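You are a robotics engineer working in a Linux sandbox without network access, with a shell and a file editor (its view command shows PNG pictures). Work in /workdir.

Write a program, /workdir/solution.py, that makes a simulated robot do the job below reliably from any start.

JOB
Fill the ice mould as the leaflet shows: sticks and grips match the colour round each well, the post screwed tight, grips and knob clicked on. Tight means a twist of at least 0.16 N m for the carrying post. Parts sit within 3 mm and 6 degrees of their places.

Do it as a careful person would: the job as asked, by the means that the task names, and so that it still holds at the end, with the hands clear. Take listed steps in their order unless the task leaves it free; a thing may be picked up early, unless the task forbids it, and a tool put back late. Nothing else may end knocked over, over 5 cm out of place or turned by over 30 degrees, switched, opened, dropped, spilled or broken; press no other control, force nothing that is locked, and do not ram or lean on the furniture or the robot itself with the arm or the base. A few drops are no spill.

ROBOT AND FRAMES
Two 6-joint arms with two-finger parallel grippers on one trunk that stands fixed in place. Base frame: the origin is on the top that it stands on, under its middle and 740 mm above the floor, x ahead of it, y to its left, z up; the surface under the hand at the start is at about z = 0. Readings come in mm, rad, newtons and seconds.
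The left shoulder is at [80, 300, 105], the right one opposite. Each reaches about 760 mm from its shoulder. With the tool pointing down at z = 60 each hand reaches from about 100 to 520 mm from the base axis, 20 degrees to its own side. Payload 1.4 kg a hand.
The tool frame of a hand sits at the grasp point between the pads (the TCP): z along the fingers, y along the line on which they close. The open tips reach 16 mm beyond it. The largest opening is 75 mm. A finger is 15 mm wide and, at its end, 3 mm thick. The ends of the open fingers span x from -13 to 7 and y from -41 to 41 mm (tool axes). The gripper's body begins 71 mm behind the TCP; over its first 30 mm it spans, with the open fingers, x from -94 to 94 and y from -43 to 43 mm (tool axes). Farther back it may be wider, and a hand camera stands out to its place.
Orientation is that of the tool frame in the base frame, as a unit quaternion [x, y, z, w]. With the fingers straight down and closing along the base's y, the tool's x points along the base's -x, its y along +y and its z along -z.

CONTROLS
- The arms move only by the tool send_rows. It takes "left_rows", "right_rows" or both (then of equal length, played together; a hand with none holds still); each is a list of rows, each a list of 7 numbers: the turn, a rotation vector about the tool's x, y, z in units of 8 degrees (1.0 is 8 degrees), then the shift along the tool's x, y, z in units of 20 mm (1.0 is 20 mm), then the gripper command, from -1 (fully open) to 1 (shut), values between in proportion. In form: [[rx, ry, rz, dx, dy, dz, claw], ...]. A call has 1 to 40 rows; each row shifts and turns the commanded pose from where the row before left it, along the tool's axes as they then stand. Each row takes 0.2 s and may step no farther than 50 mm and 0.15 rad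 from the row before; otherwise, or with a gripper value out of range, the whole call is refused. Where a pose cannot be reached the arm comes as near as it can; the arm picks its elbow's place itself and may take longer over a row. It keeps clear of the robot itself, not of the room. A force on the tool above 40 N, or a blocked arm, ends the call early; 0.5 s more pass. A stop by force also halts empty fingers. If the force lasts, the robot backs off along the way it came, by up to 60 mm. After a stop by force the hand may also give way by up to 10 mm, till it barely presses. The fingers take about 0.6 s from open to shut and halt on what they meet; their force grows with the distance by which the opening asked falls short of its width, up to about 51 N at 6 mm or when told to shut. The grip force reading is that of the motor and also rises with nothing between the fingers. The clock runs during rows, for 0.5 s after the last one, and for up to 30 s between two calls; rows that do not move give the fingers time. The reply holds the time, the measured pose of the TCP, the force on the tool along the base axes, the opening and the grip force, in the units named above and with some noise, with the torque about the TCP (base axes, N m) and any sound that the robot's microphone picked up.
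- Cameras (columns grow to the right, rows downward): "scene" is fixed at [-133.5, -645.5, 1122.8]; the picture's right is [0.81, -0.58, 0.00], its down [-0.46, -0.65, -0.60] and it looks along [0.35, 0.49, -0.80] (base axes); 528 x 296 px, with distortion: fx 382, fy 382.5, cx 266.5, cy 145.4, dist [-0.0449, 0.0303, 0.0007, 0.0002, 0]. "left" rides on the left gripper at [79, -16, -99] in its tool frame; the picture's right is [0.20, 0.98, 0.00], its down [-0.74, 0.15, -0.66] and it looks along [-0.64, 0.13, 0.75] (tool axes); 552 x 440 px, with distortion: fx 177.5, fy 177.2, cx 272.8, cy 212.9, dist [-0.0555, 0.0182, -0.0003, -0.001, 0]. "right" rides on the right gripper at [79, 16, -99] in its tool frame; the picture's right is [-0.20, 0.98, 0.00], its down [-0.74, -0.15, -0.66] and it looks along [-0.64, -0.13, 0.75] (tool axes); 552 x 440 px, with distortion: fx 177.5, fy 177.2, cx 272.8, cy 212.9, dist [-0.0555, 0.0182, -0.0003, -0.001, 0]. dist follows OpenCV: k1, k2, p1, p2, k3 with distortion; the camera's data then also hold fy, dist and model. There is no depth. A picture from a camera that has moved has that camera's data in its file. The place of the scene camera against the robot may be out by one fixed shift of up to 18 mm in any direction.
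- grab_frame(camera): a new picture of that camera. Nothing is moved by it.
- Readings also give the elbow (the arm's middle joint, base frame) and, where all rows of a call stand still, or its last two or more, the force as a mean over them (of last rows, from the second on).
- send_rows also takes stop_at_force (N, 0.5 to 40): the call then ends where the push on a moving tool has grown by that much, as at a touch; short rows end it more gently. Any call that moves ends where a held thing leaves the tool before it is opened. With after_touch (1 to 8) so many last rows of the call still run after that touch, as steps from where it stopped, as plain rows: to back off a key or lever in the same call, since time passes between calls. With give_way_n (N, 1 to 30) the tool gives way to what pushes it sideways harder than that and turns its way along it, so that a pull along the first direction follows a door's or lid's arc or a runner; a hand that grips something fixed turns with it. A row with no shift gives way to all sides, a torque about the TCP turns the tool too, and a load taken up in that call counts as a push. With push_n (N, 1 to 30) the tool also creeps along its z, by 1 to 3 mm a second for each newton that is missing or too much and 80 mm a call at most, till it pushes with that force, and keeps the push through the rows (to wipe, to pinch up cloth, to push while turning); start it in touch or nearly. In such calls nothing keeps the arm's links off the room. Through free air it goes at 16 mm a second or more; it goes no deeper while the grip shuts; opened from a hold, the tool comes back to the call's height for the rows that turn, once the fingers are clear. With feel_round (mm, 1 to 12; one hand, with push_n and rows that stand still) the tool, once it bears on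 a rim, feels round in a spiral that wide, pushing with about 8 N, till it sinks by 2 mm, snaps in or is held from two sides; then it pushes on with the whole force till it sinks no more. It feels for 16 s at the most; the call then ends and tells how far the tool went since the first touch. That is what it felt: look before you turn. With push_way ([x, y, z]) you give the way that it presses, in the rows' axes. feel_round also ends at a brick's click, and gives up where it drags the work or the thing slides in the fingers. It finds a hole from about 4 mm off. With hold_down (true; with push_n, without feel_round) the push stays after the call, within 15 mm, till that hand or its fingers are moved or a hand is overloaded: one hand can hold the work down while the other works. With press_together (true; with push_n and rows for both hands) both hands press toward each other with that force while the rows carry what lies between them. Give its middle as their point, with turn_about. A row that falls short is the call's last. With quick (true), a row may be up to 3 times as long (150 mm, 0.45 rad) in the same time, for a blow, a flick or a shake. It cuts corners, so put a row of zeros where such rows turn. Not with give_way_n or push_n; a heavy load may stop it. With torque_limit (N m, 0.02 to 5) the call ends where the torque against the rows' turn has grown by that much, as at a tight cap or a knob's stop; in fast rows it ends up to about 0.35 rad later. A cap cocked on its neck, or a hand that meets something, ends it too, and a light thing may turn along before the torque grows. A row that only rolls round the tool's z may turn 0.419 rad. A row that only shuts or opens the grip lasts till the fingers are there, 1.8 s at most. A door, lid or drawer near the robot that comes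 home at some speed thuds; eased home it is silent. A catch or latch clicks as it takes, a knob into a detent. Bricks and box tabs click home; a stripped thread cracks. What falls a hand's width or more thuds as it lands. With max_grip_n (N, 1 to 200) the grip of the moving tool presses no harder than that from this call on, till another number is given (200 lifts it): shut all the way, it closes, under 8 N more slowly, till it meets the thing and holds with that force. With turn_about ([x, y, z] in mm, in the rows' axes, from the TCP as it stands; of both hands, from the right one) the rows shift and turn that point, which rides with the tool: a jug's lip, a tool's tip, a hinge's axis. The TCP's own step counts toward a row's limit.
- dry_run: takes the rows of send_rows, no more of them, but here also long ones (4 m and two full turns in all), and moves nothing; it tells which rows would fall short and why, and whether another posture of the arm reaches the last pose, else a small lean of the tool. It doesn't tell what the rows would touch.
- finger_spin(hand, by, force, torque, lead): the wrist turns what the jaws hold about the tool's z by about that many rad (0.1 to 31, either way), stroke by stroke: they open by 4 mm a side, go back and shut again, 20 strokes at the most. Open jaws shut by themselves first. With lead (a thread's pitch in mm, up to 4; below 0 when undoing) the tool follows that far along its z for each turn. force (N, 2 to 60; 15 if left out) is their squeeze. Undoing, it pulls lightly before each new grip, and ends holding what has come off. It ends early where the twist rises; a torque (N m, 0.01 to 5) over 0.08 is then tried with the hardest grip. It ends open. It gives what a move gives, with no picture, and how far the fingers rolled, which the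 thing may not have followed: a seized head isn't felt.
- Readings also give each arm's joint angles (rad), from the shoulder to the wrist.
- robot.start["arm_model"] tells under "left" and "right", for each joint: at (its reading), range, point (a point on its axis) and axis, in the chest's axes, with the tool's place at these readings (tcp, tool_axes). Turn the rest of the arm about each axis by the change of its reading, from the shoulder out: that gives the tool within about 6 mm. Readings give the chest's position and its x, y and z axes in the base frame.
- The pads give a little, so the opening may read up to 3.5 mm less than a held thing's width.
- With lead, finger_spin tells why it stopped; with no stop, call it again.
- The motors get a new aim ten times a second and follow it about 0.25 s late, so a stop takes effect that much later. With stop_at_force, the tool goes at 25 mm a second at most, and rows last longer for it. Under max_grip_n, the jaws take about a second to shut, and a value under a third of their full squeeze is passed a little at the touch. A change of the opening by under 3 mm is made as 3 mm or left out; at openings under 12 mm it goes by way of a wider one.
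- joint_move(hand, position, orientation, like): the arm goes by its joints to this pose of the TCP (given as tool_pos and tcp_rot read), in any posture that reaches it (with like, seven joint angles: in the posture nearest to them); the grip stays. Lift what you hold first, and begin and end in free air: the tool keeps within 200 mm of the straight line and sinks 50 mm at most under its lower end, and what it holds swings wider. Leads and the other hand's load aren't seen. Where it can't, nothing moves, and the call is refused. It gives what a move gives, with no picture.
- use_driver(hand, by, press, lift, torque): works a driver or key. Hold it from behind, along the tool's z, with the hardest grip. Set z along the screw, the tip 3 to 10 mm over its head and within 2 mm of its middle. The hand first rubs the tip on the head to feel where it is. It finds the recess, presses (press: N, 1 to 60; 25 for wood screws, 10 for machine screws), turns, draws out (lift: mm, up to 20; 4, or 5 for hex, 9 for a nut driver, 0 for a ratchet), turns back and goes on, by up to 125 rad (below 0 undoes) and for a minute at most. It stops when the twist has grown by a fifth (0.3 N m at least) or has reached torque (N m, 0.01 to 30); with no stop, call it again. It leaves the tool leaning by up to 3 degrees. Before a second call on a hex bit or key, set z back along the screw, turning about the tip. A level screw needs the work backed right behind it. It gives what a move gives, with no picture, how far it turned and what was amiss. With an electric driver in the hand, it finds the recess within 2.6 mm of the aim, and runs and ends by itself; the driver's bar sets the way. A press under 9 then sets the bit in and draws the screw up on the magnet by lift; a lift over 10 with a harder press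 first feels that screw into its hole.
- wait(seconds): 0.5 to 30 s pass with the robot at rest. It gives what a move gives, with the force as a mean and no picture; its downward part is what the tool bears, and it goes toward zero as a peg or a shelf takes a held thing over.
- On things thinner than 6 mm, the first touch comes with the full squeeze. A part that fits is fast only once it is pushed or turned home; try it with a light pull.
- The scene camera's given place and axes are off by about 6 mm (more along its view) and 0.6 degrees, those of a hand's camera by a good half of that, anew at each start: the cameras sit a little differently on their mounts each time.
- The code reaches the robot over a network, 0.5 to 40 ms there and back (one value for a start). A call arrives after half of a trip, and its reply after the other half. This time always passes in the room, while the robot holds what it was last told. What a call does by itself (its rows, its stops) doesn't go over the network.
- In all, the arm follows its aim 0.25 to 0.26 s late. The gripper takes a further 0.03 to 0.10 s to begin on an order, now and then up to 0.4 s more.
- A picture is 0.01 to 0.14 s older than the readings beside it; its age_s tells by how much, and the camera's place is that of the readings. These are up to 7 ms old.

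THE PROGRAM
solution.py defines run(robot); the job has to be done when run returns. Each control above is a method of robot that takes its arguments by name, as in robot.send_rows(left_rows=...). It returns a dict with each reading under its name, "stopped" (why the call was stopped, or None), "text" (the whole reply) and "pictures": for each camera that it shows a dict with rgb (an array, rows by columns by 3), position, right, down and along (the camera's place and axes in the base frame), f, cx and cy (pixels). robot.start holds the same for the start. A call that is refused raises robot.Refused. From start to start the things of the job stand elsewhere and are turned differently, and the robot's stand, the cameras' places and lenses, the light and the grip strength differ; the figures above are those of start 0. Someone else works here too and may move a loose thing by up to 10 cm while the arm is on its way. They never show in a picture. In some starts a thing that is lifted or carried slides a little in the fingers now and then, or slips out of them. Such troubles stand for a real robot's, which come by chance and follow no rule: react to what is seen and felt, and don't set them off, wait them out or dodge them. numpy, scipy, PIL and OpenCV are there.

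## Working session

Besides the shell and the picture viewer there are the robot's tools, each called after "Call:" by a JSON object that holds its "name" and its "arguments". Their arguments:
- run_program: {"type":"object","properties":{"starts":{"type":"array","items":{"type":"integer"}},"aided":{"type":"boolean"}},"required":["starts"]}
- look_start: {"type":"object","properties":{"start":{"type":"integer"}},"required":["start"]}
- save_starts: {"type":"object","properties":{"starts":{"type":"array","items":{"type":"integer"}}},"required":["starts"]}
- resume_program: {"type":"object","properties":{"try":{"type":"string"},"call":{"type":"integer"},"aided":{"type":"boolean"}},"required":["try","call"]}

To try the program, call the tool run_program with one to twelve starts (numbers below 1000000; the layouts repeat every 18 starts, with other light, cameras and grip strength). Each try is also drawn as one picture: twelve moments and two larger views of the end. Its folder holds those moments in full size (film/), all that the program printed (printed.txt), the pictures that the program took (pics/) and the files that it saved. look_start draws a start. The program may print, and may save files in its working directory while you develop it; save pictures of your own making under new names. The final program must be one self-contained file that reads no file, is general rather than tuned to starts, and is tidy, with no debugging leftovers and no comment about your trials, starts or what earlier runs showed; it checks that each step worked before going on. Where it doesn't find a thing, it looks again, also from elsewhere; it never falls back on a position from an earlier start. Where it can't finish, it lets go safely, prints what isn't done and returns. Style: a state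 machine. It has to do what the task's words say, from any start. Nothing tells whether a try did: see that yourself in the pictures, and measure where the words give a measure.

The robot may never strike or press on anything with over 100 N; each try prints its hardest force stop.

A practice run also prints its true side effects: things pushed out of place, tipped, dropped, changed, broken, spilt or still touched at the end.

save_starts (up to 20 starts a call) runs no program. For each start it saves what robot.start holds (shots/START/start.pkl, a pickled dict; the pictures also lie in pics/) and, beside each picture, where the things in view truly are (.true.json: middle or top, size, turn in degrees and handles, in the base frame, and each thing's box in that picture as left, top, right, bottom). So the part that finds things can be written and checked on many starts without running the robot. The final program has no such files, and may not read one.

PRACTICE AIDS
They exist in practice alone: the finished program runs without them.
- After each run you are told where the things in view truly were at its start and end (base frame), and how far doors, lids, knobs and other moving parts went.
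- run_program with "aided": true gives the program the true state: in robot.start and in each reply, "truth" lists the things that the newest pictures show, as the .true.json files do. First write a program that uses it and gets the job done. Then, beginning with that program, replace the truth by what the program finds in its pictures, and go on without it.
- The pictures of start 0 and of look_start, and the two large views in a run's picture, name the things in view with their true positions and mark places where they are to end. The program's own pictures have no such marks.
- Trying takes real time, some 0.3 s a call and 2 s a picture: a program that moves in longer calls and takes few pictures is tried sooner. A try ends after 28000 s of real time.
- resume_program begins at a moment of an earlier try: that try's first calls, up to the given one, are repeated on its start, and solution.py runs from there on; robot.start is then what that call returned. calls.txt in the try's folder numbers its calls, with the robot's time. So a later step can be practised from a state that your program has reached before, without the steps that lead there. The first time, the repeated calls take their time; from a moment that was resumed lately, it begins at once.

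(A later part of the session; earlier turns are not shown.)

```bash
cd /workdir && cat src/e_arm.py src/f_plan.py
```

```text
# ---------------------------------------------------------------- arms

FRICTION = np.array([0.007, 0.027, 0.022, 0.025, 0.020, 0.015])        # a joint trails its command by this much
BACKLASH = np.array([0.0034, 0.0012, 0.0005, 0.0006, 0.0028, 0.0014])  # and its link trails the motor by this much
RUN_UP = 0.018                                                         # shorter steps stick and slip
STIFFNESS = np.array([80.0, 80, 80, 10, 10, 10]) * 1000                # N mm for each rad
FULL_GRIP = 200


def as_row(step):
    return [*(np.degrees(rotvec(step.R)) / 8).tolist(), *(step.p / 20).tolist()]


class Arm:
    """One arm. Poses are true ones: the motors' readings corrected by a calibration."""

    def __init__(self, robot, side):
        self.robot, self.side, self.foot = robot, side, np.array([60.0, 300.0 * SIDE[side], 0.0])
        self.offsets, self.backlash, self.play = np.zeros(6), BACKLASH.copy(), np.zeros(6)
        self.base = Pose(np.zeros(3), np.eye(3))
        self.lag = {1: FRICTION.copy(), -1: FRICTION.copy()}
        self.opening, self.load, self.astray, self.sounds = FULL_GAP, None, False, ""
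        self.read(robot.start)
        self.command = forward(side, self.q)
        self.first_view = self.view = View(robot.start["pictures"][side])
        self.mount = self.given_mount = self.command.inverse() @ self.view.pose

    def read(self, reply):
        side = self.side
        q = np.delete(np.array(reply[side + "_joint angles"], float), 2)
        tool = forward(side, q).p
        slopes = jacobian(side, q, tool)[:3]
        self.q = q + slopes.T @ np.linalg.solve(slopes @ slopes.T + 200 ** 2 * np.eye(3), reply[side + "_tool_pos"] - tool)
        self.gap = reply[side + "_finger_gap"]
        self.force, self.torque = np.array(reply[side + "_contact_force"]), np.array(reply[side + "_torque"])
        self.sounds += str(reply.get("heard") or "")

    def at(self):
        """Where the links are, in terms of motor angles without backlash."""
        return self.q - self.backlash * self.play

    def pose(self, q=None):
        return self.base @ forward(self.side, (self.at() if q is None else q) + self.offsets)

    def joints(self, pose):
        q = inverse(self.side, self.base.inverse() @ pose)
        return None if q is None else q - self.offsets

    def bearing(self, point):
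        return np.arctan2(point[1] - self.foot[1], point[0] - self.foot[0])

    def shape(self):
        """Points all over the hand and its load, in the tool's frame."""
        hand = hand_points(self.side, max(self.gap, self.opening))
        return np.vstack([hand, self.load.surface()]) if self.load else hand

    def look(self):
        view = self.view = View(self.robot.grab_frame(camera=self.side)["pictures"][self.side])
        view.q, view.play, view.gap = self.q, self.play, self.gap
        view.pose = self.pose() @ self.mount
        view.free *= hand_mask(view, self.mount)
        return view

    def send(self, commands):
        """Plays joint commands, one a row."""
        rows, pose, q = [], self.command, inverse(self.side, self.command)
        for goal in commands:
            goal = np.clip(goal, JOINT_MIN - [0, 0, 0.06, 0, 0, 0], JOINT_MAX - 0.003)
            whole = pose.inverse() @ forward(self.side, goal)
            pieces = int(max(norm(whole.p) / 46, norm(rotvec(whole.R)) / 0.14)) + 1
            for piece in range(1, pieces + 1):
                after = forward(self.side, q + (goal - q) * piece / pieces)
                rows.append(as_row(pose.inverse() @ after))
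                pose = after
            q = goal
        self.astray = True
        for first in range(0, len(rows), 40):
            self.play_rows(rows[first:first + 40])
        self.command, self.astray = pose, False

    def play_rows(self, rows, **options):
        claw = float(1 - 2 * self.opening / FULL_GAP)
        reply = self.robot.send_rows(**{self.side + "_rows": [[*row, claw] for row in rows]}, **options)
        self.read(reply)
        if reply["stopped"] or "short by" in reply["text"]:
            self.astray = True
            raise Trouble("the %s arm was held up: %s" % (self.side, reply["stopped"] or "out of reach"))

    def allows(self, pose):
        """Whether the robot lets the hand come down to a pose, as it keeps a wide berth of its own body."""
        hand = pose(hand_points(self.side, FULL_GAP))
        foot = min((self.foot, self.foot * [1, -1, 1]), key=lambda foot: norm(foot - pose.p))
        if norm((hand - foot)[:, :2]).min() > 95:
            return True
        outward, rows, before = unit((pose.p - foot) * [1, 1, 0]), [], self.command
        for shift in (70 * outward + 80 * UP, 45 * UP - 8 * outward, -4 * UP - 8 * outward):
            after = forward(self.side, self.joints(pose)).shifted(shift)
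            rows.append([*as_row(before.inverse() @ after), -0.3])
            before = after
        return not re.search(r"fall short: row [\d, ]*[23]", self.robot.dry_run(**{self.side + "_rows": rows})["text"])

    def ways(self, path):
        """Which way each joint has to be urged at each point of a path."""
        path = np.vstack([self.at(), path])
        ways = np.zeros((len(path) - 1, 6), int)
        for j in range(6):
            at, way = path[0, j], 0
            for k in range(1, len(path)):
                ahead = path[k:, j] - at
                far = np.flatnonzero(abs(ahead) > 0.0015)
                if len(far) and ahead[0] * ahead[far[0]] >= 0:
                    way = int(np.sign(ahead[far[0]]))
                if way * ahead[0] > 0:
                    at = path[k, j]
                ways[k - 1, j] = way
        return ways

    def lead(self, q, force):
        """How far the joints' commands have to run ahead for the tool to push upward with a force."""
        return force * jacobian(self.side, q, forward(self.side, q).p)[2] / STIFFNESS

    def follow(self, path, free=True):
        """Moves through joint positions, one a row, leading each joint by its friction and backlash.

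        A move through free air also updates what is known of the friction."""
        path, start = np.array(path), self.q
        ways = self.ways(path)
        motors = path + self.backlash * np.where(ways == 0, self.play, ways)
        commands = motors + np.where(ways > 0, self.lag[1], np.where(ways < 0, -self.lag[-1], (self.lag[1] - self.lag[-1]) / 2))
        if self.load:
            commands += [self.lead(q, WEIGHTS.get(self.load.kind, 0.0)) for q in path]
        self.send([*commands, commands[-1]])
        if free and abs(motors[-1] - self.q).max() > 0.08:
            self.astray = True
            raise Trouble("the %s arm didn't get to its place" % self.side)
        trail, play = np.vstack([start, motors]), self.play.copy()
        for j, way in enumerate(ways[-1]):
            other = np.flatnonzero(ways[:, j] == -way) if way else []
            turn = other[-1] + 1 if len(other) else 0
            run = self.q[j] - trail[turn, j]
            play[j] = np.clip((-way if turn else play[j]) + run / self.backlash[j], -1, 1)
            if free and min(way * run, way * (motors[-1, j] - trail[turn, j])) > 0.012:
                lag = self.lag[way][j] + 0.35 * np.clip(way * (motors[-1, j] - self.q[j]), -0.01, 0.01)
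                self.lag[way][j] = np.clip(lag, FRICTION[j] - 0.02, FRICTION[j] + 0.02)
        self.play = play

    def line(self, start, end, step=8.0):
        """Joint positions along a straight line between two poses."""
        count = int(max(norm(end.p - start.p), 280 * norm(rotvec(end.R @ start.R.T))) / step) + 1
        path = [self.joints(start.toward(end, share)) for share in np.arange(1, count + 1) / count]
        if min(map(joint_room, path)) < -0.01:
            raise Trouble("a pose is out of the %s arm's reach" % self.side)
        return path

    def paced(self, corners, speed=36.0, finish=3.0):
        """A joint position for each row along a joint path, easing off at both ends."""
        corners = np.vstack([self.at(), corners])
        tips = np.array([forward(self.side, q).p for q in corners])
        lengths = np.maximum(norm(np.diff(tips, axis=0)), 280 * abs(np.diff(corners, axis=0)).max(1)) + 1e-3
        marks = np.r_[0, np.cumsum(lengths)]
        left, size, stops = marks[-1], finish, []
        while left > 0.3 * size or not stops:
            stops.append(left)
            left -= size
            size = min(speed, size * 1.8, max(0.6 * left, min(speed, 12.0)))
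        return np.stack([np.interp(stops[::-1], marks, corners[:, j]) for j in range(6)], 1)

    def move(self, *poses, speed=36.0, finish=3.0, free=True):
        poses = [self.pose(), *poses]
        self.follow(self.paced([q for a, b in zip(poses, poses[1:]) for q in self.line(a, b)], speed, finish), free)

    def rise(self, height):
        """Goes straight up by this much, or as far as the arm can."""
        pose, path = self.pose(), []
        for lift in np.linspace(0, height, int(height / 6) + 2)[1:]:
            q = self.joints(pose.shifted(lift * UP))
            if joint_room(q) < min(0.03, joint_room(self.at())):
                break
            path.append(q)
        if path:
            self.follow(self.paced(path, finish=10.0), free=False)

    def run_up(self, pose, point):
        """Joint positions a little above a pose, from which every joint has a fair step to make."""
        goal = self.joints(pose)
        steps = np.maximum(abs(self.line(pose, pose.shifted(8 * UP))[-1] - goal), RUN_UP)
        steps = steps * (2 * np.array(list(np.ndindex(*[2] * 6))) - 1)
        astray = sum(norm(steps @ jacobian(self.side, goal, p)[:3].T - 8 * UP) for p in (pose.p, pose(point)))
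        return goal + steps[astray.argmin()]

    def arrive(self, pose, point):
        """Comes down to a pose so that a point of the tool is right over its place."""
        goal, above = self.line(pose, pose)[-1], self.run_up(pose, point)
        self.follow([*self.paced([*self.line(self.pose(), self.pose(above))[:-1], above], finish=12.0), above, goal])

    def press(self, q, forces):
        """Pushes straight down from joint positions with these forces, one a row."""
        leads = [self.lead(q, -force) for force in forces]
        self.send([q + lead + FRICTION * np.tanh(lead / 0.01) for lead in [*leads, leads[-1]]])

    def jaws(self, opening, force=FULL_GRIP):
        self.opening = opening
        self.play_rows([[0.0] * 6], max_grip_n=force)

    def holds(self):
        return self.load is not None and abs(self.gap - self.load.gripped_width()) < 6

    def resync(self):
        """At the start and after a stop the robot's commanded pose is unknown; a move by the joints sets it anew."""
        here = forward(self.side, self.q)
        self.astray = True
        self.read(self.robot.joint_move(hand=self.side, position=here.p.tolist(), like=np.insert(self.q, 2, 0).tolist(),
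                                        orientation=Rotation.from_matrix(here.R).as_quat().tolist()))
        self.command, self.astray = here, False

    def calibrate(self, sightings, fingers):
        """Fits joint offsets, backlash, the base's tilt and the camera's mount to pictures of the block.

        sightings holds (view, the camera's pose in the block's frame). Gives the block and the worst misfit."""
        mount_error, information = fingers
        mount_root = np.linalg.cholesky(np.linalg.inv(np.linalg.inv(information) + np.diag([0.3] * 3 + [1e-6] * 3))).T
        first = Block.at(self.pose(sightings[0][0].q) @ self.mount @ sightings[0][1].inverse())
        guess = np.r_[np.zeros(6), BACKLASH, 0, -0.008, 0, mount_error, first.centre[:2], first.turn]
        spread = np.r_[1e-4, [0.05] * 5, [0.0008] * 6, 0.01, 0.01, 4]

        def unpack(x):
            self.offsets, self.backlash = x[:6], np.maximum(x[6:12], 3e-4)
            self.base = Pose([0, 0, x[14]], np.eye(3)).turned([x[12], x[13], 0], self.foot)
            self.mount = remount(self.given_mount, x[15:21])
            return Block(*x[21:])

        def misfit(x):
            frame, errors = unpack(x).frame(), [(x - guess)[:15] / spread, mount_root @ (x - guess)[15:21]]
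            for view, camera in sightings:
                seen = self.pose(view.q - x[6:12] * view.play) @ self.mount @ camera.inverse()
                errors += [(seen.p - frame.p) / 0.35, rotvec(seen.R @ frame.R.T) / 0.0013]
            return np.concatenate(errors)

        fit = least_squares(misfit, guess, x_scale=np.r_[spread, [1] * 3, [0.004] * 3, 5, 5, 0.02], loss="soft_l1", f_scale=2.5)
        return unpack(fit.x), 0.35 * norm(fit.fun[21:].reshape(-1, 6)[:, :3]).max()


# ---------------------------------------------------------------- keeping clear

TRANSIT_MARGINS = ((22.0, 60), (17.0, 120), (12.0, 200), (8.0, 300))   # each with the number of waypoints to be tried


class Obstacles:
    """Upright cylinders (x, y, radius, top) on the table."""

    def __init__(self, cylinders):
        self.cylinders = np.array(cylinders, float)

    def clearance(self, points):
        low, high = points.min(0), points.max(0)
        x, y, radius, top = self.cylinders.T
        reach = radius + 30
        x, y, radius, top = self.cylinders[(x > low[0] - reach) & (x < high[0] + reach) & (y > low[1] - reach)
                                           & (y < high[1] + reach) & (top > low[2] - 30)].T
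        aside, above = np.sqrt((points[:, :1] - x) ** 2 + (points[:, 1:2] - y) ** 2) - radius, points[:, 2:] - top
        apart = np.where((aside > 0) & (above > 0), np.sqrt(aside ** 2 + above ** 2), np.maximum(aside, above))
        return min(apart.min(initial=30.0), low[2] - TRAY_TOP)


def wall(point, heading, top):
    """A cylinder so wide that it fills all that lies beyond a point."""
    return [*(point[:2] + 1e5 * level(heading)[:2]), 1e5, top]


def route(arm, goal, obstacles):
    """Corners of a short joint path to the goal along which the hand and its load keep clear."""
    shape, ends = arm.shape(), np.array([arm.at(), goal])
    end_poses = [arm.pose(q) for q in ends]
    end_room = [obstacles.clearance(pose(shape)) for pose in end_poses]
    scale, random = np.array([400.0, 400, 350, 220, 200, 130]), np.random.default_rng(0)
    raised = [arm.joints(pose.shifted(lift * UP)) for pose in end_poses for lift in (20, 45, 75, 110)]

    def free(q):
        pose = arm.pose(q)
        near_ends = [room - 1.5 + margin / 160 * max(norm(pose.p - end.p) - 25, 0) for room, end in zip(end_room, end_poses)]
        return obstacles.clearance(pose(shape)) >= min(margin, *near_ends)

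    def open_between(a, b):
        count = int(norm((b - a) * scale) / 9) + 1
        return all(free(a + (b - a) * ((k * 0.618 + 0.5) % 1)) for k in range(count + count // 2))

    for margin, count in TRANSIT_MARGINS:
        if open_between(*ends):
            return [goal]
        nodes = [*ends, *(q for q in raised if joint_room(q) > 0.05)]
        for _ in range(30 * count):
            if len(nodes) == count:
                break
            q = ends[0] + np.clip(random.uniform(-0.3, 1.3), 0, 1) * (ends[1] - ends[0])
            q = q + random.normal(size=6) * random.uniform(10, 50 + count / 5) / scale
            if joint_room(q) > 0.07 and free(q):
                nodes.append(q)
        nodes, checked = np.array(nodes), set()
        cost = norm((nodes[:, None] - nodes) * scale) + 40
        for _ in range(3 * count):
            length, before = dijkstra(cost, indices=0, return_predecessors=True)
            if length[1] > 1e5:
                break
            path = [1]
            while path[-1]:
                path.append(before[path[-1]])
            for a, b in zip(path, path[1:]):
                if (a, b) not in checked and not open_between(nodes[a], nodes[b]):
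                    cost[a, b] = cost[b, a] = 1e6
                    break
                checked.add((a, b))
            else:
                return list(nodes[path[-2::-1]])
    raise Trouble("no clear way for the %s arm" % arm.side)


# ---------------------------------------------------------------- choosing poses

BEST_STANCE = 19.0


def upright(load, foot, heading):
    """The tool pose that stands its load upright on a point."""
    across = unit(np.array([0.0, 1.0, 0.0]) - load.axis[1] * load.axis)
    R = rot_z(heading) @ np.array([np.cross(across, load.axis), across, load.axis])
    return Pose(foot - R @ load.foot, R)


def held(part, lean):
    """The part in the frame of a tool that has taken it with this lean."""
    axis = attitude(0.0, lean).T @ UP
    return Part(part.kind, part.colour, PAD - HANDLING[part.kind].grasp * axis, axis)


def best_stance(arm, load, foot, rise, obstacles, pressing=False):
    """The merit of the best heading at which the hand can stand a load on a point from above, and that heading."""
    hand, best = hand_points(arm.side, HANDLING[load.kind].opening), (-np.inf, None)
    for turn in sorted(np.arange(-2.3, 2.31, 0.115), key=abs):
        if best[0] >= BEST_STANCE - 1.2 * abs(turn):
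            break
        heading = arm.bearing(foot) + turn
        pose = upright(load, foot, heading)
        q = arm.joints(pose)
        if joint_room(q) < 0.035:
            continue
        lead = arm.lead(q, -30.0) if pressing else np.zeros(6)
        room = min(joint_room(q), joint_room(q + lead), joint_room(arm.joints(pose.shifted(rise * UP))))
        merit = 24 * min(room, 0.25) + 150 * min(room - 0.09, 0) - 1.2 * abs(turn) - 10 * norm(lead[3:])
        if room >= 0.035 and merit + 13 > best[0]:
            clearance = obstacles.clearance(pose(hand))
            merit += min(clearance, 13) + 2 * min(clearance - 6, 0)
            if clearance > 1.5 and merit > best[0] and arm.allows(pose):
                best = (merit, heading)
    return best


def widest_sweep(arm, post, obstacles):
    """How the arm can turn the post farthest in one stroke: the angle, the post in the tool's frame, the headings."""
    hand, best = hand_points(arm.side, HANDLING["post"].opening), (0.0, None, None)
    for lean in np.arange(0.1, 0.9, 0.07):
        load, run = held(post, lean), []
        for heading in arm.bearing(post.foot) + np.arange(2.4, -2.5, -0.1):
            pose = upright(load, post.foot, heading)
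            fits = joint_room(arm.joints(pose)) > 0.08 and obstacles.clearance(pose(hand)) > 12
            run = run + [heading] if fits else []
            if len(run) > 5 and run[0] - run[-1] > best[0] + 0.05:
                if joint_room(arm.joints(upright(load, post.foot + (HOVER + 5) * UP, np.mean(run)))) > 0.07:
                    best = (run[0] - run[-1], load, run)
    return best


def viewpoint(arm, focus, spread, earlier, obstacles, random):
    """Joint positions from which the camera shows most of the table round a point, apart from the earlier views."""
    x, y = np.meshgrid(np.arange(110, 540, 30.0), np.arange(-600, 560, 30.0))
    cells = np.stack([x, y, np.full_like(x, TRAY_TOP)], -1).reshape(-1, 3)
    wanted = np.exp(-(norm(cells - focus) / spread) ** 2 / 2)
    for view in earlier:
        wanted *= 1 - 0.7 * shown_well(view, cells, view.pose)
    shape, best = arm.shape(), (0.0, None)
    for _ in range(400):
        place = random.uniform([150, focus[1] - 1.5 * spread, 110], [440, focus[1] + 1.5 * spread, 250])
        pose = Pose(place, attitude(arm.bearing(place) + random.uniform(-1.0, 1.0), random.uniform(0.0, 0.5)))
        q, camera = arm.joints(pose), pose @ arm.mount
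        if joint_room(q) < 0.12:
            continue
        gain = wanted @ shown_well(arm.view, cells, camera) / (1 + 0.08 * norm(q - arm.at()))
        gain *= np.prod([1 - np.exp(-(norm(camera.p - view.pose.p) / 60) ** 2) for view in earlier])
        if gain > best[0] and obstacles.clearance(pose(shape)) > 26:
            best = (gain, q)
    if best[1] is None:
        raise Trouble("the %s arm has no place to look from" % arm.side)
    return best[1]


def shown_well(view, cells, camera):
    """From 0 to 1, how well a camera at this pose shows things that stand on the cells."""
    toward = camera.p - cells
    aside = 14 * unit(np.cross(UP, toward))
    inside = [view.sees(view.pixels(cells + height * UP + s * aside, camera)) for height in (10, 55, 105) for s in (1, -1)]
    return np.mean(inside, 0) ** 3 * (toward[:, 2] > 0.66 * norm(toward)) * np.minimum(240 / norm(toward), 1)


def calibration_poses(arm, block, done, count, obstacles, random):
    """Joint positions, as unlike each other and the done ones as can be, from which the rings are in view."""
    shape, found = arm.shape(), []
    rings = np.vstack([block.well(np.arange(6)) + aside for aside in 22 * level(np.arange(4) * np.pi / 2)])
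    for _ in range(6000):
        pose = Pose(block.centre + random.uniform([-130, -130, 50], [70, 130, 170]),
                    attitude(arm.bearing(block.centre) + random.uniform(-1.1, 1.1), random.uniform(0, 0.65)))
        camera = pose @ arm.mount
        toward = camera.p - block.centre
        if norm(toward) > 260 or toward[2] < 0.6 * norm(toward) or joint_room(arm.joints(pose)) < 0.1:
            continue
        if arm.view.sees(arm.view.pixels(rings, camera)).mean() > 0.9 and obstacles.clearance(pose(shape)) > 26:
            found.append(arm.joints(pose))
        if len(found) == 200:
            break
    if len(found) < count:
        raise Trouble("the %s arm can't get the block in view" % arm.side)
    found, chosen = np.array(found), [arm.at(), *done]
    for _ in range(count):
        chosen.append(found[norm((found[:, None] - np.array(chosen)) * [1, 2, 2, 1.5, 1.5, 0.7]).min(1).argmax()])
    chosen, tour = chosen[-count:], [arm.at()]
    while chosen:
        tour.append(chosen.pop(int(np.argmin([norm(q - tour[-1]) for q in chosen]))))
    return tour[1:]
```

```bash
cd /workdir && cat src/g_table.py src/z_dev.py off.py mk.sh ed.py
```

```text
# ---------------------------------------------------------------- what is where

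Site = namedtuple("Site", "kind well")   # the well is None for the block's middle
POST = Site("post", None)
SITES = [POST, *(Site(kind, k) for kind in ("tube", "stick", "grip") for k in range(6)), Site("knob", None)]
TRAY_SIDE = {"post": "right", "tube": "left", "stick": "left", "grip": "right", "knob": "right"}
PARKED = {side: Pose([210, 470 * s, 220], attitude(0.85 * s, 0.3)) for side, s in SIDE.items()}


def in_block(site, height):
    """A point on a site's axis, in the block's frame."""
    return height * UP + (0 if site.well is None else WELL_CIRCLE * level(site.well * np.pi / 3))


class Table:
    """What is known of the things on the table."""

    def __init__(self):
        self.block, self.votes = None, np.zeros((6, 3))
        self.loose, self.vacated, self.seen, self.filled = [], [], [], []

    def colour(self, site):
        return COLOURS[self.votes[site.well].argmax()] if site.kind in ("stick", "grip") else None

    def seated(self, site):
        """The part that belongs on a site, in the block's frame."""
        return Part(site.kind, self.colour(site), in_block(site, HANDLING[site.kind].seat))

    def solids(self, without=None):
        return [*(part for part in self.loose if part is not without),
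                *(self.seated(site).moved(self.block.frame()) for site in self.filled)]

    def next_sites(self):
        """The empty sites of the first step that isn't finished."""
        empty = [site for site in SITES if site not in self.filled]
        return [site for site in empty if site.kind == empty[0].kind]

    def missing(self, load=None):
        """How many parts of each kind and colour are needed but not found."""
        needed = Counter((site.kind, self.colour(site)) for site in SITES if site not in self.filled)
        return needed - Counter((part.kind, part.colour) for part in [*self.loose, load] if part)

    def obstacles(self, arm, without=None, site=None):
        """All that an arm has to keep clear of; with a site, apart from what lies right under the fingers there."""
        other = -SIDE[arm.side]
        unseen = max([TRAY_TOP + SHAPES[kind][-1][2] for kind, _ in self.missing(arm.load)], default=0)
        cylinders = [[*arm.foot[:2], 60, 115], [*arm.foot[:2], 38, 180], [60, 300 * other, 70, 500], [210, 470 * other, 140, 500],
                     [0, 0, 60, 600], wall(np.zeros(2), np.pi, 600)]   # the robot itself and its camera's pole
        if self.block is None:
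            return Obstacles([*cylinders, wall(np.zeros(2), 0.0, unseen)])
        centre = self.block.centre
        spread = np.array([centre + BLOCK_RADIUS * level(heading) for heading in (0.0, np.pi / 2, -np.pi / 2)]
                          + [foot + [15, 0, 0] for foot in self.seen])
        low, high = spread.min(0), spread.max(0)
        cylinders += [wall(high + 25, 0.0, 60), wall(high + 60, 0.0, 600)]
        cylinders += [wall(high + 70, np.pi / 2, 100), wall(low - 70, -np.pi / 2, 100)]
        cylinders += [wall(centre + 125 * level(heading), heading, unseen) for heading in np.pi / 2 * np.arange(1, 4)]
        cylinders += [[*centre[:2], BLOCK_RADIUS + 1, BLOCK_TOP - (12 if site else 0)], [*centre[:2], 5, BLOCK_TOP + 15]]
        for part in self.solids(without):
            if not site or norm((part.foot - self.block.frame()(in_block(site, 0)))[:2]) > 5:
                cylinders += part.cylinders()
        return Obstacles(cylinders)

    def find_block(self, view):
        """The block's frame from a search of the whole picture, with the wells numbered as before; or None."""
        seated = [self.seated(site) for site in self.filled]
        frame = find_block(view, seated, self.block.turn if self.block else 0.0)
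        if frame is None:
            return None
        votes = ring_colours(view, frame, [part.moved(frame) for part in seated])
        steps = max((0, 1, -1), key=lambda k: (np.roll(votes, -k, 0) * self.votes).sum())
        return frame @ Pose(np.zeros(3), rot_z(steps * np.pi / 3))

    def refit(self, view, part, aside=4.0, reaches=(7, 5, 3, 2)):
        return Fit(view, part, standing(aside, 1.0), self.solids(part), COLLAR.get(part.kind, -1), reaches)

    def drop_gone(self, view, parts):
        """Forgets those of the parts that the picture shows to be no longer in their places, and gives them."""
        fits = [(part, self.refit(view, part)) for part in parts if steep(view, part.foot)]
        gone = [part for part, fit in fits if fit.shown > 0.7 and fit.agreed < 0.3]
        self.loose = [part for part in self.loose if part not in gone]
        return gone

    def search(self, views, kinds):
        for (kind, colour), count in sorted(self.missing().items(), key=lambda item: item[0][1] is None):
            if kind in kinds:
                found = search_parts(views, kind, colour, count, self.solids(), self.block)
                self.loose += found
                self.seen += [part.foot for part in found]

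    def take(self, part):
        self.loose.remove(part)
        if part.kind not in COLLAR:
            self.vacated.append(part.foot)

    def free_spots(self):
        """Flat places on the trays where something has stood."""
        return [spot for spot in self.vacated if all(norm((spot - part.foot)[:2]) > part.radius + 28 for part in self.loose)]


# ---------------------------------------------------------------- choosing the next move

# A part is taken by an arm with the tool at a pose, and brought to a site or else stood on a spot of a tray.
Move = namedtuple("Move", "merit side part grasp site spot", defaults=(None,) * 5)
NO_MOVE = Move(-np.inf)
GOOD_MOVE, FAIR_MOVE = 11.0, 0.0
LEANS = np.arange(-0.32, 0.85, 0.07)


def placing_stance(table, arm, load, site, spot):
    if site is None:
        return best_stance(arm, load, spot, HOVER, table.obstacles(arm))
    handling = HANDLING[site.kind]
    foot = table.block.frame()(in_block(site, handling.release))
    return best_stance(arm, load, foot, max(handling.entry + 20 - handling.release, HOVER), table.obstacles(arm, site=site),
                       pressing=site.kind in ("grip", "knob"))


def best_move(table, arm, parts, site, spot, liked_lean):
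    """The best way for one arm to bring one of the parts to a site or spot; nearer parts are tried first."""
    best, placing = NO_MOVE, {}
    for part in sorted(parts, key=lambda part: norm(part.foot - arm.foot)):
        obstacles = table.obstacles(arm, without=part)
        for lean in sorted(LEANS, key=lambda lean: abs(lean - liked_lean)):
            load, cost = held(part, lean), 8 * abs(lean - liked_lean)
            if best.merit > BEST_STANCE - 2 - cost:
                break
            if lean not in placing:
                placing[lean] = placing_stance(table, arm, load, site, spot)[0]
            if placing[lean] - cost > best.merit:
                merit, heading = best_stance(arm, load, part.foot, HOVER, obstacles)
                if min(merit, placing[lean]) - cost > best.merit:
                    best = Move(min(merit, placing[lean]) - cost, arm.side, part, upright(load, part.foot, heading), site, spot)
        if best.merit >= min(GOOD_MOVE, max(placing.values()) - 3):
            break
    return best


def next_move(table, arms, liked_lean):
    """Fills the farthest empty site first; where no arm reaches both part and site, one hands it on to the other."""
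    sites = table.next_sites()
    near = arms[TRAY_SIDE[sites[0].kind]]
    far = arms[OTHER[near.side]]
    site = max(sites, key=lambda site: norm(table.block.frame()(in_block(site, 0)) - near.foot))
    parts = [part for part in table.loose if (part.kind, part.colour) == (site.kind, table.colour(site))]
    best = best_move(table, near, parts, site, None, liked_lean)
    if best.merit < GOOD_MOVE - 4:
        best = max(best, best_move(table, far, parts, site, None, liked_lean), key=lambda move: move.merit)
    if best.merit >= FAIR_MOVE:
        return best
    for giver, taker in ((near, near), (near, far), (far, near)):
        for spot in sorted(table.free_spots(), key=lambda spot: max(norm(spot - giver.foot), norm(spot - taker.foot)))[:3]:
            if best_move(table, taker, [Part(site.kind, table.colour(site), spot)], site, None, liked_lean).merit > FAIR_MOVE + 2:
                relay = best_move(table, giver, parts, None, spot, liked_lean)
                if relay.merit > FAIR_MOVE:
                    return relay
    if best.side is None:
        raise Trouble("no arm can bring the %s to its place" % table.seated(site))
    return best




# ---- dev only
import pickle as _pickle, time as _time, io as _io, glob as _glob, sys as _sys
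np.set_printoptions(precision=2,suppress=True,linewidth=200)
_CFG=dict(stop=None,resume=None,patch=None)
class _P(_pickle.Pickler):
    def persistent_id(s,o):
        if isinstance(o,_Rec): return ('robot',)
        if isinstance(o,type) and globals().get(o.__name__) is o and o.__name__ in('Job','Arm','Table','Pose','Part','Block','Site','Move','View','State','Lying'): return ('cls',o.__name__)
        if isinstance(o,np.ndarray) and o.ndim==3 and o.size>1e5: return ('none',)
        if isinstance(o,np.ndarray) and o.ndim==2 and o.size>1e5: return ('mask',np.packbits(o>.5).tobytes(),o.shape)
class _U(_pickle.Unpickler):
    robot=None
    def persistent_load(s,i):
        if i[0]=='mask': return np.unpackbits(np.frombuffer(i[1],np.uint8))[:i[2][0]*i[2][1]].reshape(i[2]).astype(np.float32)
        return s.robot if i[0]=='robot' else None if i[0]=='none' else globals()[i[1]]
def _dumps(o): b=_io.BytesIO();_P(b).dump(o);return b.getvalue()
def _loads(b,robot=None): u=_U(_io.BytesIO(b));u.robot=robot;return u.load()
class _Rec:
    def __init__(s,robot):
        s._r=robot;s.start=robot.start;s.Refused=robot.Refused;s.f=open('rec.pkl','wb');s.n=0;s.dt=[];_pickle.dump(('start',{},robot.start),s.f);s.truth=robot.start.get('truth');s.t=0;s.last=None
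    def note(s,tag,**kw): _pickle.dump(('note',tag,dict(kw,n=s.n)),s.f);s.f.flush()
    def __getattr__(s,name):
        fn=getattr(s._r,name)
        def call(**kw):
            t=_time.time();r=fn(**kw);s.dt.append((name,_time.time()-t,r.get('time')));s.n+=1;_pickle.dump((name,kw,r),s.f);s.f.flush();s.t=r.get('time') or s.t
            if r.get('truth'): s.truth=r['truth']
            ex=[l for l in r.get('text','').split('\n') if l and not l.startswith(('left_','right_','chest','time','taken')) and 'joints allow' not in l]
            if name!='dry_run' and (ex or r.get('stopped')): print('   #%d %s:'%(s.n,name),r.get('stopped'),ex)
            return r
        return call
def _true(job,kind,near):
    """things of a kind near a point, in my block frame (z from the table)"""
    T=job.robot.truth or [];b=[t for t in T if 'block' in t['name']]
    if b: job.robot.tb=b[0]
    b=job.robot.__dict__.get('tb')
    if not b or job.table.block is None: return None
    B=job.table.block;tb=Block(*b['centre'][:2],B.turn+wrap(np.radians(b['yaw']+120)-B.turn,np.pi/3));G=B.frame()@tb.frame().inverse()
    L=[(G(np.array([*t['centre'][:2],t['foot_top_z'][0]],float)),t['tilt'],t['name']) for t in T if kind in t['name']]
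    return min(L,key=lambda l:norm(l[0]-near)) if L else None
def _instrument():
    if 'Job' not in globals(): return
    look=Arm.look
    def _look(s):
        v=look(s);s.robot.note('look',data=_dumps(dict(side=s.side,pose=v.pose,tool=s.pose(),mount=s.mount,load=s.load,q=s.q,play=s.play,gap=s.gap)));return v
    Arm.look=_look
    follow=Arm.follow
    def _follow(s,path,free=True):
        follow(s,path,free);g=s.pose(path[-1]);p=s.pose()
        if not free or norm(p.p-g.p)>4: print('      #%d follow%s err'%(s.robot.n,'' if free else '*'),p.p-g.p,'rot %.0f'%(1000*norm(rotvec(p.R@g.R.T))),'F',s.force,'T',s.torque,'gap',s.gap)
    Arm.follow=_follow
    press=Arm.press
    def _press(s,q,f): press(s,q,f);print('      #%d press'%s.robot.n,f[-1],s.pose().p-s.pose(q).p,'F',s.force,'T',s.torque,s.sounds)
    Arm.press=_press
    jaws=Arm.jaws
    def _jaws(s,*a): p=s.pose().p;jaws(s,*a);print('      #%d jaws'%s.robot.n,a,'gap',s.gap,'moved',s.pose().p-p,'F',s.force,'T',s.torque)
    Arm.jaws=_jaws
    cal=Arm.calibrate
    def _cal(s,si,f):
        r=cal(s,si,f);print('      cal',len(si),'misfit %.2f'%r[1],r[0].centre,'%.1f'%np.degrees(r[0].turn),s.offsets*1000,s.base(s.foot)[2].round(1));return r
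    Arm.calibrate=_cal
    init=Fit.__init__
    def _init(s,view,part,*a,**k):
        init(s,view,part,*a,**k);fr=_sys._getframe(1);who=fr.f_code.co_name
        if who=='refit': who=fr.f_back.f_code.co_name
        if who in('pick','check','fit') or who=='drop_gone' and s.agreed<.5: print('      fit[%s] %s shown %.2f agreed %.2f moved'%(who,part,s.shown,s.agreed),s.part.foot-part.foot)
    Fit.__init__=_init
    sight=Job.sight
    def _sight(s):
        b=s.table.block;v=sight(s);t=''
        if s.arm.load and s.move.site:
            f=s.arm.pose()(s.arm.load.foot);tr=_true(s,s.arm.load.kind,f);t='offset %s'%s.load_offset()+(' true-seen %s tilt %s'%(tr[0]-f,tr[1]) if tr else '')
        print('      #%d sight dblock'%s.robot.n,s.frame.p-b.centre,'tilt',(1000*s.frame.R[:2,2]).round(),t);return v
    Job.sight=_sight
    def wrapstate(st):
        fn=getattr(Job,st.name.lower())
        def f(s,*a):
            r=s.robot
            if _sys._getframe(1).f_code.co_name=='run':
                r.note('state',state=st.name,job=_dumps(s));m=s.move;x=''
                if st is State.PICK: x='%s %s at %s -> %s merit %.0f lean %.0f'%(m.side,m.part,m.part.foot,m.site or m.spot,m.merit,np.degrees(np.arccos(-m.grasp.R[2,2])))
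                if st is not State.CHOOSE: print('#%d t=%.0f %s'%(r.n,r.t,st.name),x)
                if _CFG['stop'] and _CFG['stop'](s,st): return None
            o=fn(s,*a)
            if st is State.SURVEY:
                for p in s.table.loose: print('     ',p,p.foot)
            if st is State.PICK: print('      load',s.arm.load.foot,s.arm.load.axis)
            if st is State.CHECK:
                p=s.table.seated(s.move.site).moved(s.frame);tr=_true(s,p.kind,p.foot)
                if tr: print('      TRUE',tr[2],tr[0]-p.foot,'z',tr[0][2],'tilt',tr[1])
            return o
        setattr(Job,st.name.lower(),f)
    for st in State: wrapstate(st)
def _resumed(rec):
    name,n=_CFG['resume'];f=open(sorted(_glob.glob('/workdir/runs/%s*/rec.pkl'%name))[0],'rb');got=None
    while True:
        try: x=_pickle.load(f)
        except Exception: break
        if x[:2]==('note','state') and x[2]['n']==n and got is None: got=x[2]
    job=_loads(got['job'],rec);rec.n=n;st=State[got['state']]
    if _CFG['patch']: st=_CFG['patch'](job) or st
    job.run(st)
_run=globals().get('run')
def run(robot):
    import traceback
    t=_time.time();rec=_Rec(robot);out=_sys.stdout;_sys.stdout=open('log.txt','w',buffering=1);_instrument()
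    try: _resumed(rec) if _CFG['resume'] else _run(rec)
    except Exception: traceback.print_exc(file=_sys.stdout)
    finally:
        _sys.stdout=out;L=open('log.txt').read().split('\n');print('\n'.join([l[:150] for l in L if re.match(r'[A-Z_]+: |Not done|The mould|\w*Error',l)][-12:]))
        print('real %.0f s, cpu %.0f s, %d calls, sim %.0f s'%(_time.time()-t,_time.process_time(),rec.n,rec.t))
from whole import *
import whole
import pickle,glob,sys,time
from show import show
np.set_printoptions(precision=2,suppress=True,linewidth=200)
class Run:
    def __init__(s,name):
        s.dir=sorted(glob.glob('/workdir/runs/%s/'%name))[0];f=open(s.dir+'rec.pkl','rb');s.calls={};s.looks={};s.states=[];n=None;pend=[]
        while True:
            try: x=pickle.load(f)
            except Exception: break
            if x[0]=='start': s.start=x[2]
            elif x[0]=='note':
                if n is None: n=x[2]['n']
                if x[1]=='look': s.looks[x[2]['n']]=x[2]['data']
                if x[1]=='state': s.states.append(x[2])
            else: n=(n or 0)+1;s.calls[n]=x
    def job(s,n):
        st=[x for x in s.states if x['n']<=n][-1];j=whole._loads(st['job']);j.state=st['state'];return j
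    def view(s,n):
        d=whole._loads(s.looks[n]);r=s.calls[n][2];v=View(r['pictures'][d['side']]);v.__dict__.update(d);v.free*=hand_mask(v,v.mount);v.truth=r.get('truth');v.n=n;return v
    def q(s,n,side): return np.delete(np.array(s.calls[n][2][side+'_joint angles']),2)
    def commands(s,n):
        """joint commands of the rows of call n (valid while never astray)"""
        out=None;cmd={h:forward(h,np.delete(np.array(s.start[h+'_joint angles']),2)) for h in SIDE}
        st=[x for x in s.states if x['n']<n][-1];j=whole._loads(st['job']);cmd={h:a.command for h,a in j.arms.items()}
        for k in range(st['n']+1,n+1):
            name,kw,r=s.calls[k]
            if name=='send_rows':
                h='left' if 'left_rows' in kw else 'right';out=[]
                for row in kw[h+'_rows']:
                    cmd[h]=cmd[h]@Pose(np.array(row[3:6])*20,rot(np.radians(8)*np.array(row[:3])));out.append(inverse(h,cmd[h]))
        return h,np.array(out)
def draw(v,curves,sc=2,pose=None,box=None,col=(255,0,0)):
    im=cv2.resize(np.clip(v.rgb,0,255).astype(np.uint8),None,fx=sc,fy=sc,interpolation=cv2.INTER_CUBIC)
    for k,X in enumerate(curves):
        if len(X)==0: continue
        uv=v.pixels(X,pose) if X.shape[-1]==3 else X
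        for u in uv:
            if abs(u).max()<2000: cv2.circle(im,tuple(np.round(((u+.5)*sc-.5)*8).astype(int)),7,[(255,0,0),(0,255,255),(255,255,0),(0,0,255)][k%4] if col is None else col,-1,cv2.LINE_AA,3)
    if box is not None:
        x,y,w,h=[int(b*sc) for b in box];im=np.pad(im,((h,h),(w,w),(0,0)))[y+h-h//2:y+2*h-h//2,x+w-w//2:x+2*w-w//2]
    return im[::-1,::-1].copy()
def rings(b): return np.repeat(b.well(np.arange(6)),40,0)+RING_RADIUS*np.tile(level(np.arange(40)*np.pi/20),(6,1))
def out(ims,cols=3): show(ims,'/workdir/view/a.png',cols,flip=False)
class Done(BaseException): pass
class Replay:
    class Refused(Exception): pass
    def __init__(s,R,n=0,stop=10**9): s.R,s.start,s.n,s.stop=R,R.start,n,stop
    def __getattr__(s,name):
        def call(**kw):
            s.n+=1
            if s.n>s.stop or s.n not in s.R.calls: raise Done
            c=s.R.calls[s.n];assert c[0]==name,(s.n,c[0],name);return c[2]
        return call
def replay(R,n0=0,stop=10**9):
    rb=Replay(R,n0,stop)
    if n0: st=[x for x in R.states if x['n']==n0][0];j=whole._loads(st['job'],rb);s=State[st['state']]
    else: j=Job(rb);s=State.START
    try: j.run(s)
    except Done: pass
    return j
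#!/bin/bash
# mk.sh final | dev ['python appended, e.g. _CFG["stop"]=...']
cd /workdir
cat src/[a-s]_*.py > lib.py
case "$1" in
 final) cat lib.py src/t_task.py > solution.py;;
 dev) cat lib.py src/t_task.py src/z_dev.py > solution.py; echo "$2" >> solution.py;;
 *) cat lib.py "$@" src/z_dev.py > solution.py;;
esac
cat lib.py src/t_task.py src/z_dev.py > whole.py
python3 -m py_compile solution.py
def sub(f,a,b,n=1):
    import glob
    f=glob.glob('/workdir/src/%s_*.py'%f)[0]
    s=open(f).read();assert s.count(a)>=1,(f,a);open(f,'w').write(s.replace(a,b,n))
def between(f,a,b,new):
    import glob
    f=glob.glob('/workdir/src/%s_*.py'%f)[0]
    s=open(f).read();i=s.index(a);j=s.index(b,i+1) if b else len(s);open(f,'w').write(s[:i]+new+s[j:])
```

```bash
cd /workdir && ls runs | tail -15; ls runs/019_start0 | head -20; grep -v "^      \(cal\|#\)" runs/019_start0/log.txt | cut -c1-170 | head -120
```

```text
018_start2
018_start3
018_start5
018_start6
018_start7
019_start0
019_start1
019_start11
019_start13
019_start14
019_start2
019_start3
019_start4
019_start5
019_start8
calls.txt
film
film.png
log.txt
pics
printed.txt
rec.pkl
solution.py
#0 t=0 START 
#4 t=9 CALIBRATE 
#20 t=34 SURVEY 
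      orange stick [395.9  329.65   4.3 ]
      orange stick [451.73 178.83   3.99]
      purple stick [394.45 253.98   3.91]
      purple stick [456.7  253.49   2.8 ]
      green stick [391.26 179.8    4.52]
      green stick [455.61 329.03   3.21]
      tube [319.52 330.38   3.55]
      tube [318.46 254.54   3.27]
      tube [258.35 330.73   5.56]
      tube [318.61 179.76   3.73]
      tube [256.78 179.1    2.03]
      tube [257.65 255.25   5.5 ]
#25 t=47 CALIBRATE 
#41 t=75 LINK 
#41 t=75 SURVEY 
      orange stick [395.9  329.65   4.3 ]
      orange stick [451.73 178.83   3.99]
      purple stick [394.45 253.98   3.91]
      purple stick [456.7  253.49   2.8 ]
      green stick [391.26 179.8    4.52]
      green stick [455.61 329.03   3.21]
      tube [319.52 330.38   3.55]
      tube [318.46 254.54   3.27]
      tube [258.35 330.73   5.56]
      tube [318.61 179.76   3.73]
      tube [256.78 179.1    2.03]
      tube [257.65 255.25   5.5 ]
      orange grip [ 255.57 -340.15    3.68]
      orange grip [ 317.64 -190.42    3.57]
      purple grip [ 257.9  -188.99    3.29]
      purple grip [ 316.3  -341.48    3.26]
      green grip [ 256.84 -264.76    3.94]
      green grip [ 316.87 -265.83    3.57]
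      knob [ 435.73 -312.72    3.58]
      post [ 435.56 -217.56    4.15]
#47 t=87 PICK right post at [ 435.56 -217.56    4.15] -> Site(kind='post', well=None) merit 19 lean 22
      fit[pick] post shown 1.00 agreed 0.86 moved [0.08 0.11 1.15]
      fit[pick] post shown 1.00 agreed 0.68 moved [ 0.43 -0.94  0.96]
      fit[fit] post shown 0.71 agreed 0.80 moved [-0.05  0.18  0.01]
      load [32.18  0.36 90.61] [-0.38 -0.01 -0.93]
#54 t=95 CARRY 
#55 t=98 ALIGN 
      fit[fit] post shown 0.71 agreed 0.76 moved [ 0.25  0.35 -0.01]
      fit[fit] post shown 0.71 agreed 0.71 moved [ 0.54  0.06 -0.78]
      fit[fit] post shown 0.71 agreed 0.73 moved [ 0.28  0.21 -0.44]
      fit[fit] post shown 0.71 agreed 0.72 moved [ 0.23  0.02 -0.24]
#62 t=103 LOWER 
      fit[fit] post shown 0.72 agreed 0.75 moved [-3.72  0.37  1.2 ]
#65 t=107 RELEASE 
#67 t=110 CHECK 
      fit[check] post shown 1.00 agreed 0.81 moved [-1.2   0.23  3.79]
      TRUE carrying post [ 0.   -0.    2.54] z 33.0 tilt 0
#68 t=110 SCREW 
#129 t=274 PICK left tube at [258.35 330.73   5.56] -> Site(kind='tube', well=0) merit 16 lean 14
      fit[pick] tube shown 1.00 agreed 0.85 moved [0.67 0.45 0.29]
      fit[pick] tube shown 0.99 agreed 0.78 moved [0.61 0.27 0.29]
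      fit[fit] tube shown 0.57 agreed 0.88 moved [-0.14  0.81 -0.03]
      load [ 5.06  0.78 44.26] [-0.23 -0.01 -0.97]
#136 t=283 CARRY 
#137 t=287 ALIGN 
      fit[fit] tube shown 0.58 agreed 0.34 moved [-0.38  0.55  0.66]
      fit[fit] tube shown 0.54 agreed 0.41 moved [-1.33  1.23  5.07]
      fit[fit] tube shown 0.59 agreed 0.56 moved [ 0.74 -0.42 -1.34]
      fit[fit] tube shown 0.60 agreed 0.61 moved [ 1.28 -0.67 -2.56]
      fit[fit] tube shown 0.61 agreed 0.37 moved [ 0.65 -0.31 -0.52]
      fit[fit] tube shown 0.71 agreed 0.28 moved [  3.94  -2.81 -14.27]
      fit[fit] tube shown 0.60 agreed 0.37 moved [-0.    0.34  0.96]
      fit[fit] tube shown 0.60 agreed 0.37 moved [-0.22  0.46  1.38]
#144 t=292 LOWER 
#146 t=295 ALIGN 
      fit[fit] tube shown 0.61 agreed 0.31 moved [-0.35  0.48  0.25]
      fit[fit] tube shown 0.58 agreed 0.37 moved [-1.98  2.62  6.47]
      fit[fit] tube shown 0.60 agreed 0.26 moved [-0.16 -0.14  0.04]
      fit[fit] tube shown 0.70 agreed 0.31 moved [  2.38  -2.15 -12.88]
ALIGN: the tube can't be made out in the hand
#149 t=297 RECOVER 
#150 t=299 CARRY 
#151 t=301 ALIGN 
      fit[fit] tube shown 0.58 agreed 0.42 moved [-0.45 -0.25  0.22]
      fit[fit] tube shown 0.58 agreed 0.44 moved [-0.49 -0.22  0.3 ]
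      fit[fit] tube shown 0.56 agreed 0.28 moved [ 0.1  -0.88 -0.79]
      fit[fit] tube shown 0.74 agreed 0.37 moved [ -3.26   3.39 -10.11]
ALIGN: the tube can't be made out in the hand
#154 t=303 RECOVER 
#155 t=305 CARRY 
#156 t=306 ALIGN 
      fit[fit] tube shown 0.58 agreed 0.35 moved [-0.36  0.07  0.17]
      fit[fit] tube shown 0.50 agreed 0.25 moved [-3.2   3.58 12.99]
      fit[fit] tube shown 0.58 agreed 0.40 moved [-0.03  0.29  0.71]
      fit[fit] tube shown 0.70 agreed 0.39 moved [-1.13  1.12 -4.77]
#159 t=308 LOWER 
#160 t=310 RELEASE 
#162 t=313 CHECK 
      fit[check] tube shown 0.41 agreed 0.79 moved [-0.11  0.24 -1.27]
      TRUE mould tube [-0.17  0.85 -0.6 ] z 10.0 tilt 0
#176 t=313 PICK left tube at [257.65 255.25   5.5 ] -> Site(kind='tube', well=5) merit 16 lean 14
      fit[pick] tube shown 1.00 agreed 0.88 moved [ 1.   -0.02  0.05]
      fit[pick] tube shown 0.99 agreed 0.89 moved [ 0.35 -0.06 -0.27]
      fit[fit] tube shown 0.57 agreed 0.91 moved [-0.09  0.66  0.12]
      load [ 5.78  0.65 42.72] [-0.23 -0.01 -0.97]
#183 t=323 CARRY 
#184 t=328 ALIGN 
      fit[fit] tube shown 0.56 agreed 0.73 moved [-0.18  0.44  0.21]
      fit[fit] tube shown 0.56 agreed 0.72 moved [-0.31  0.33  0.09]
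      fit[fit] tube shown 0.56 agreed 0.79 moved [ 0.43 -0.69 -0.54]
#189 t=330 LOWER 
#190 t=332 RELEASE 
#192 t=335 CHECK 
      fit[check] tube shown 1.00 agreed 0.74 moved [-1.17  1.45  0.66]
      TRUE mould tube [0.39 0.18 0.04] z 10.0 tilt 0
#194 t=335 PICK left tube at [256.78 179.1    2.03] -> Site(kind='tube', well=1) merit 17 lean 30
      fit[pick] tube shown 1.00 agreed 0.82 moved [2.29 0.21 2.77]
      fit[pick] tube shown 1.00 agreed 0.78 moved [ 0.13 -0.66  0.64]
      fit[fit] tube shown 0.62 agreed 0.67 moved [-1.44  1.18  0.72]
      fit[fit] tube shown 0.61 agreed 0.54 moved [-11.24   7.1    5.85]
      load [15.97  0.58 37.96] [-0.49 -0.01 -0.87]
#201 t=345 CARRY 
```

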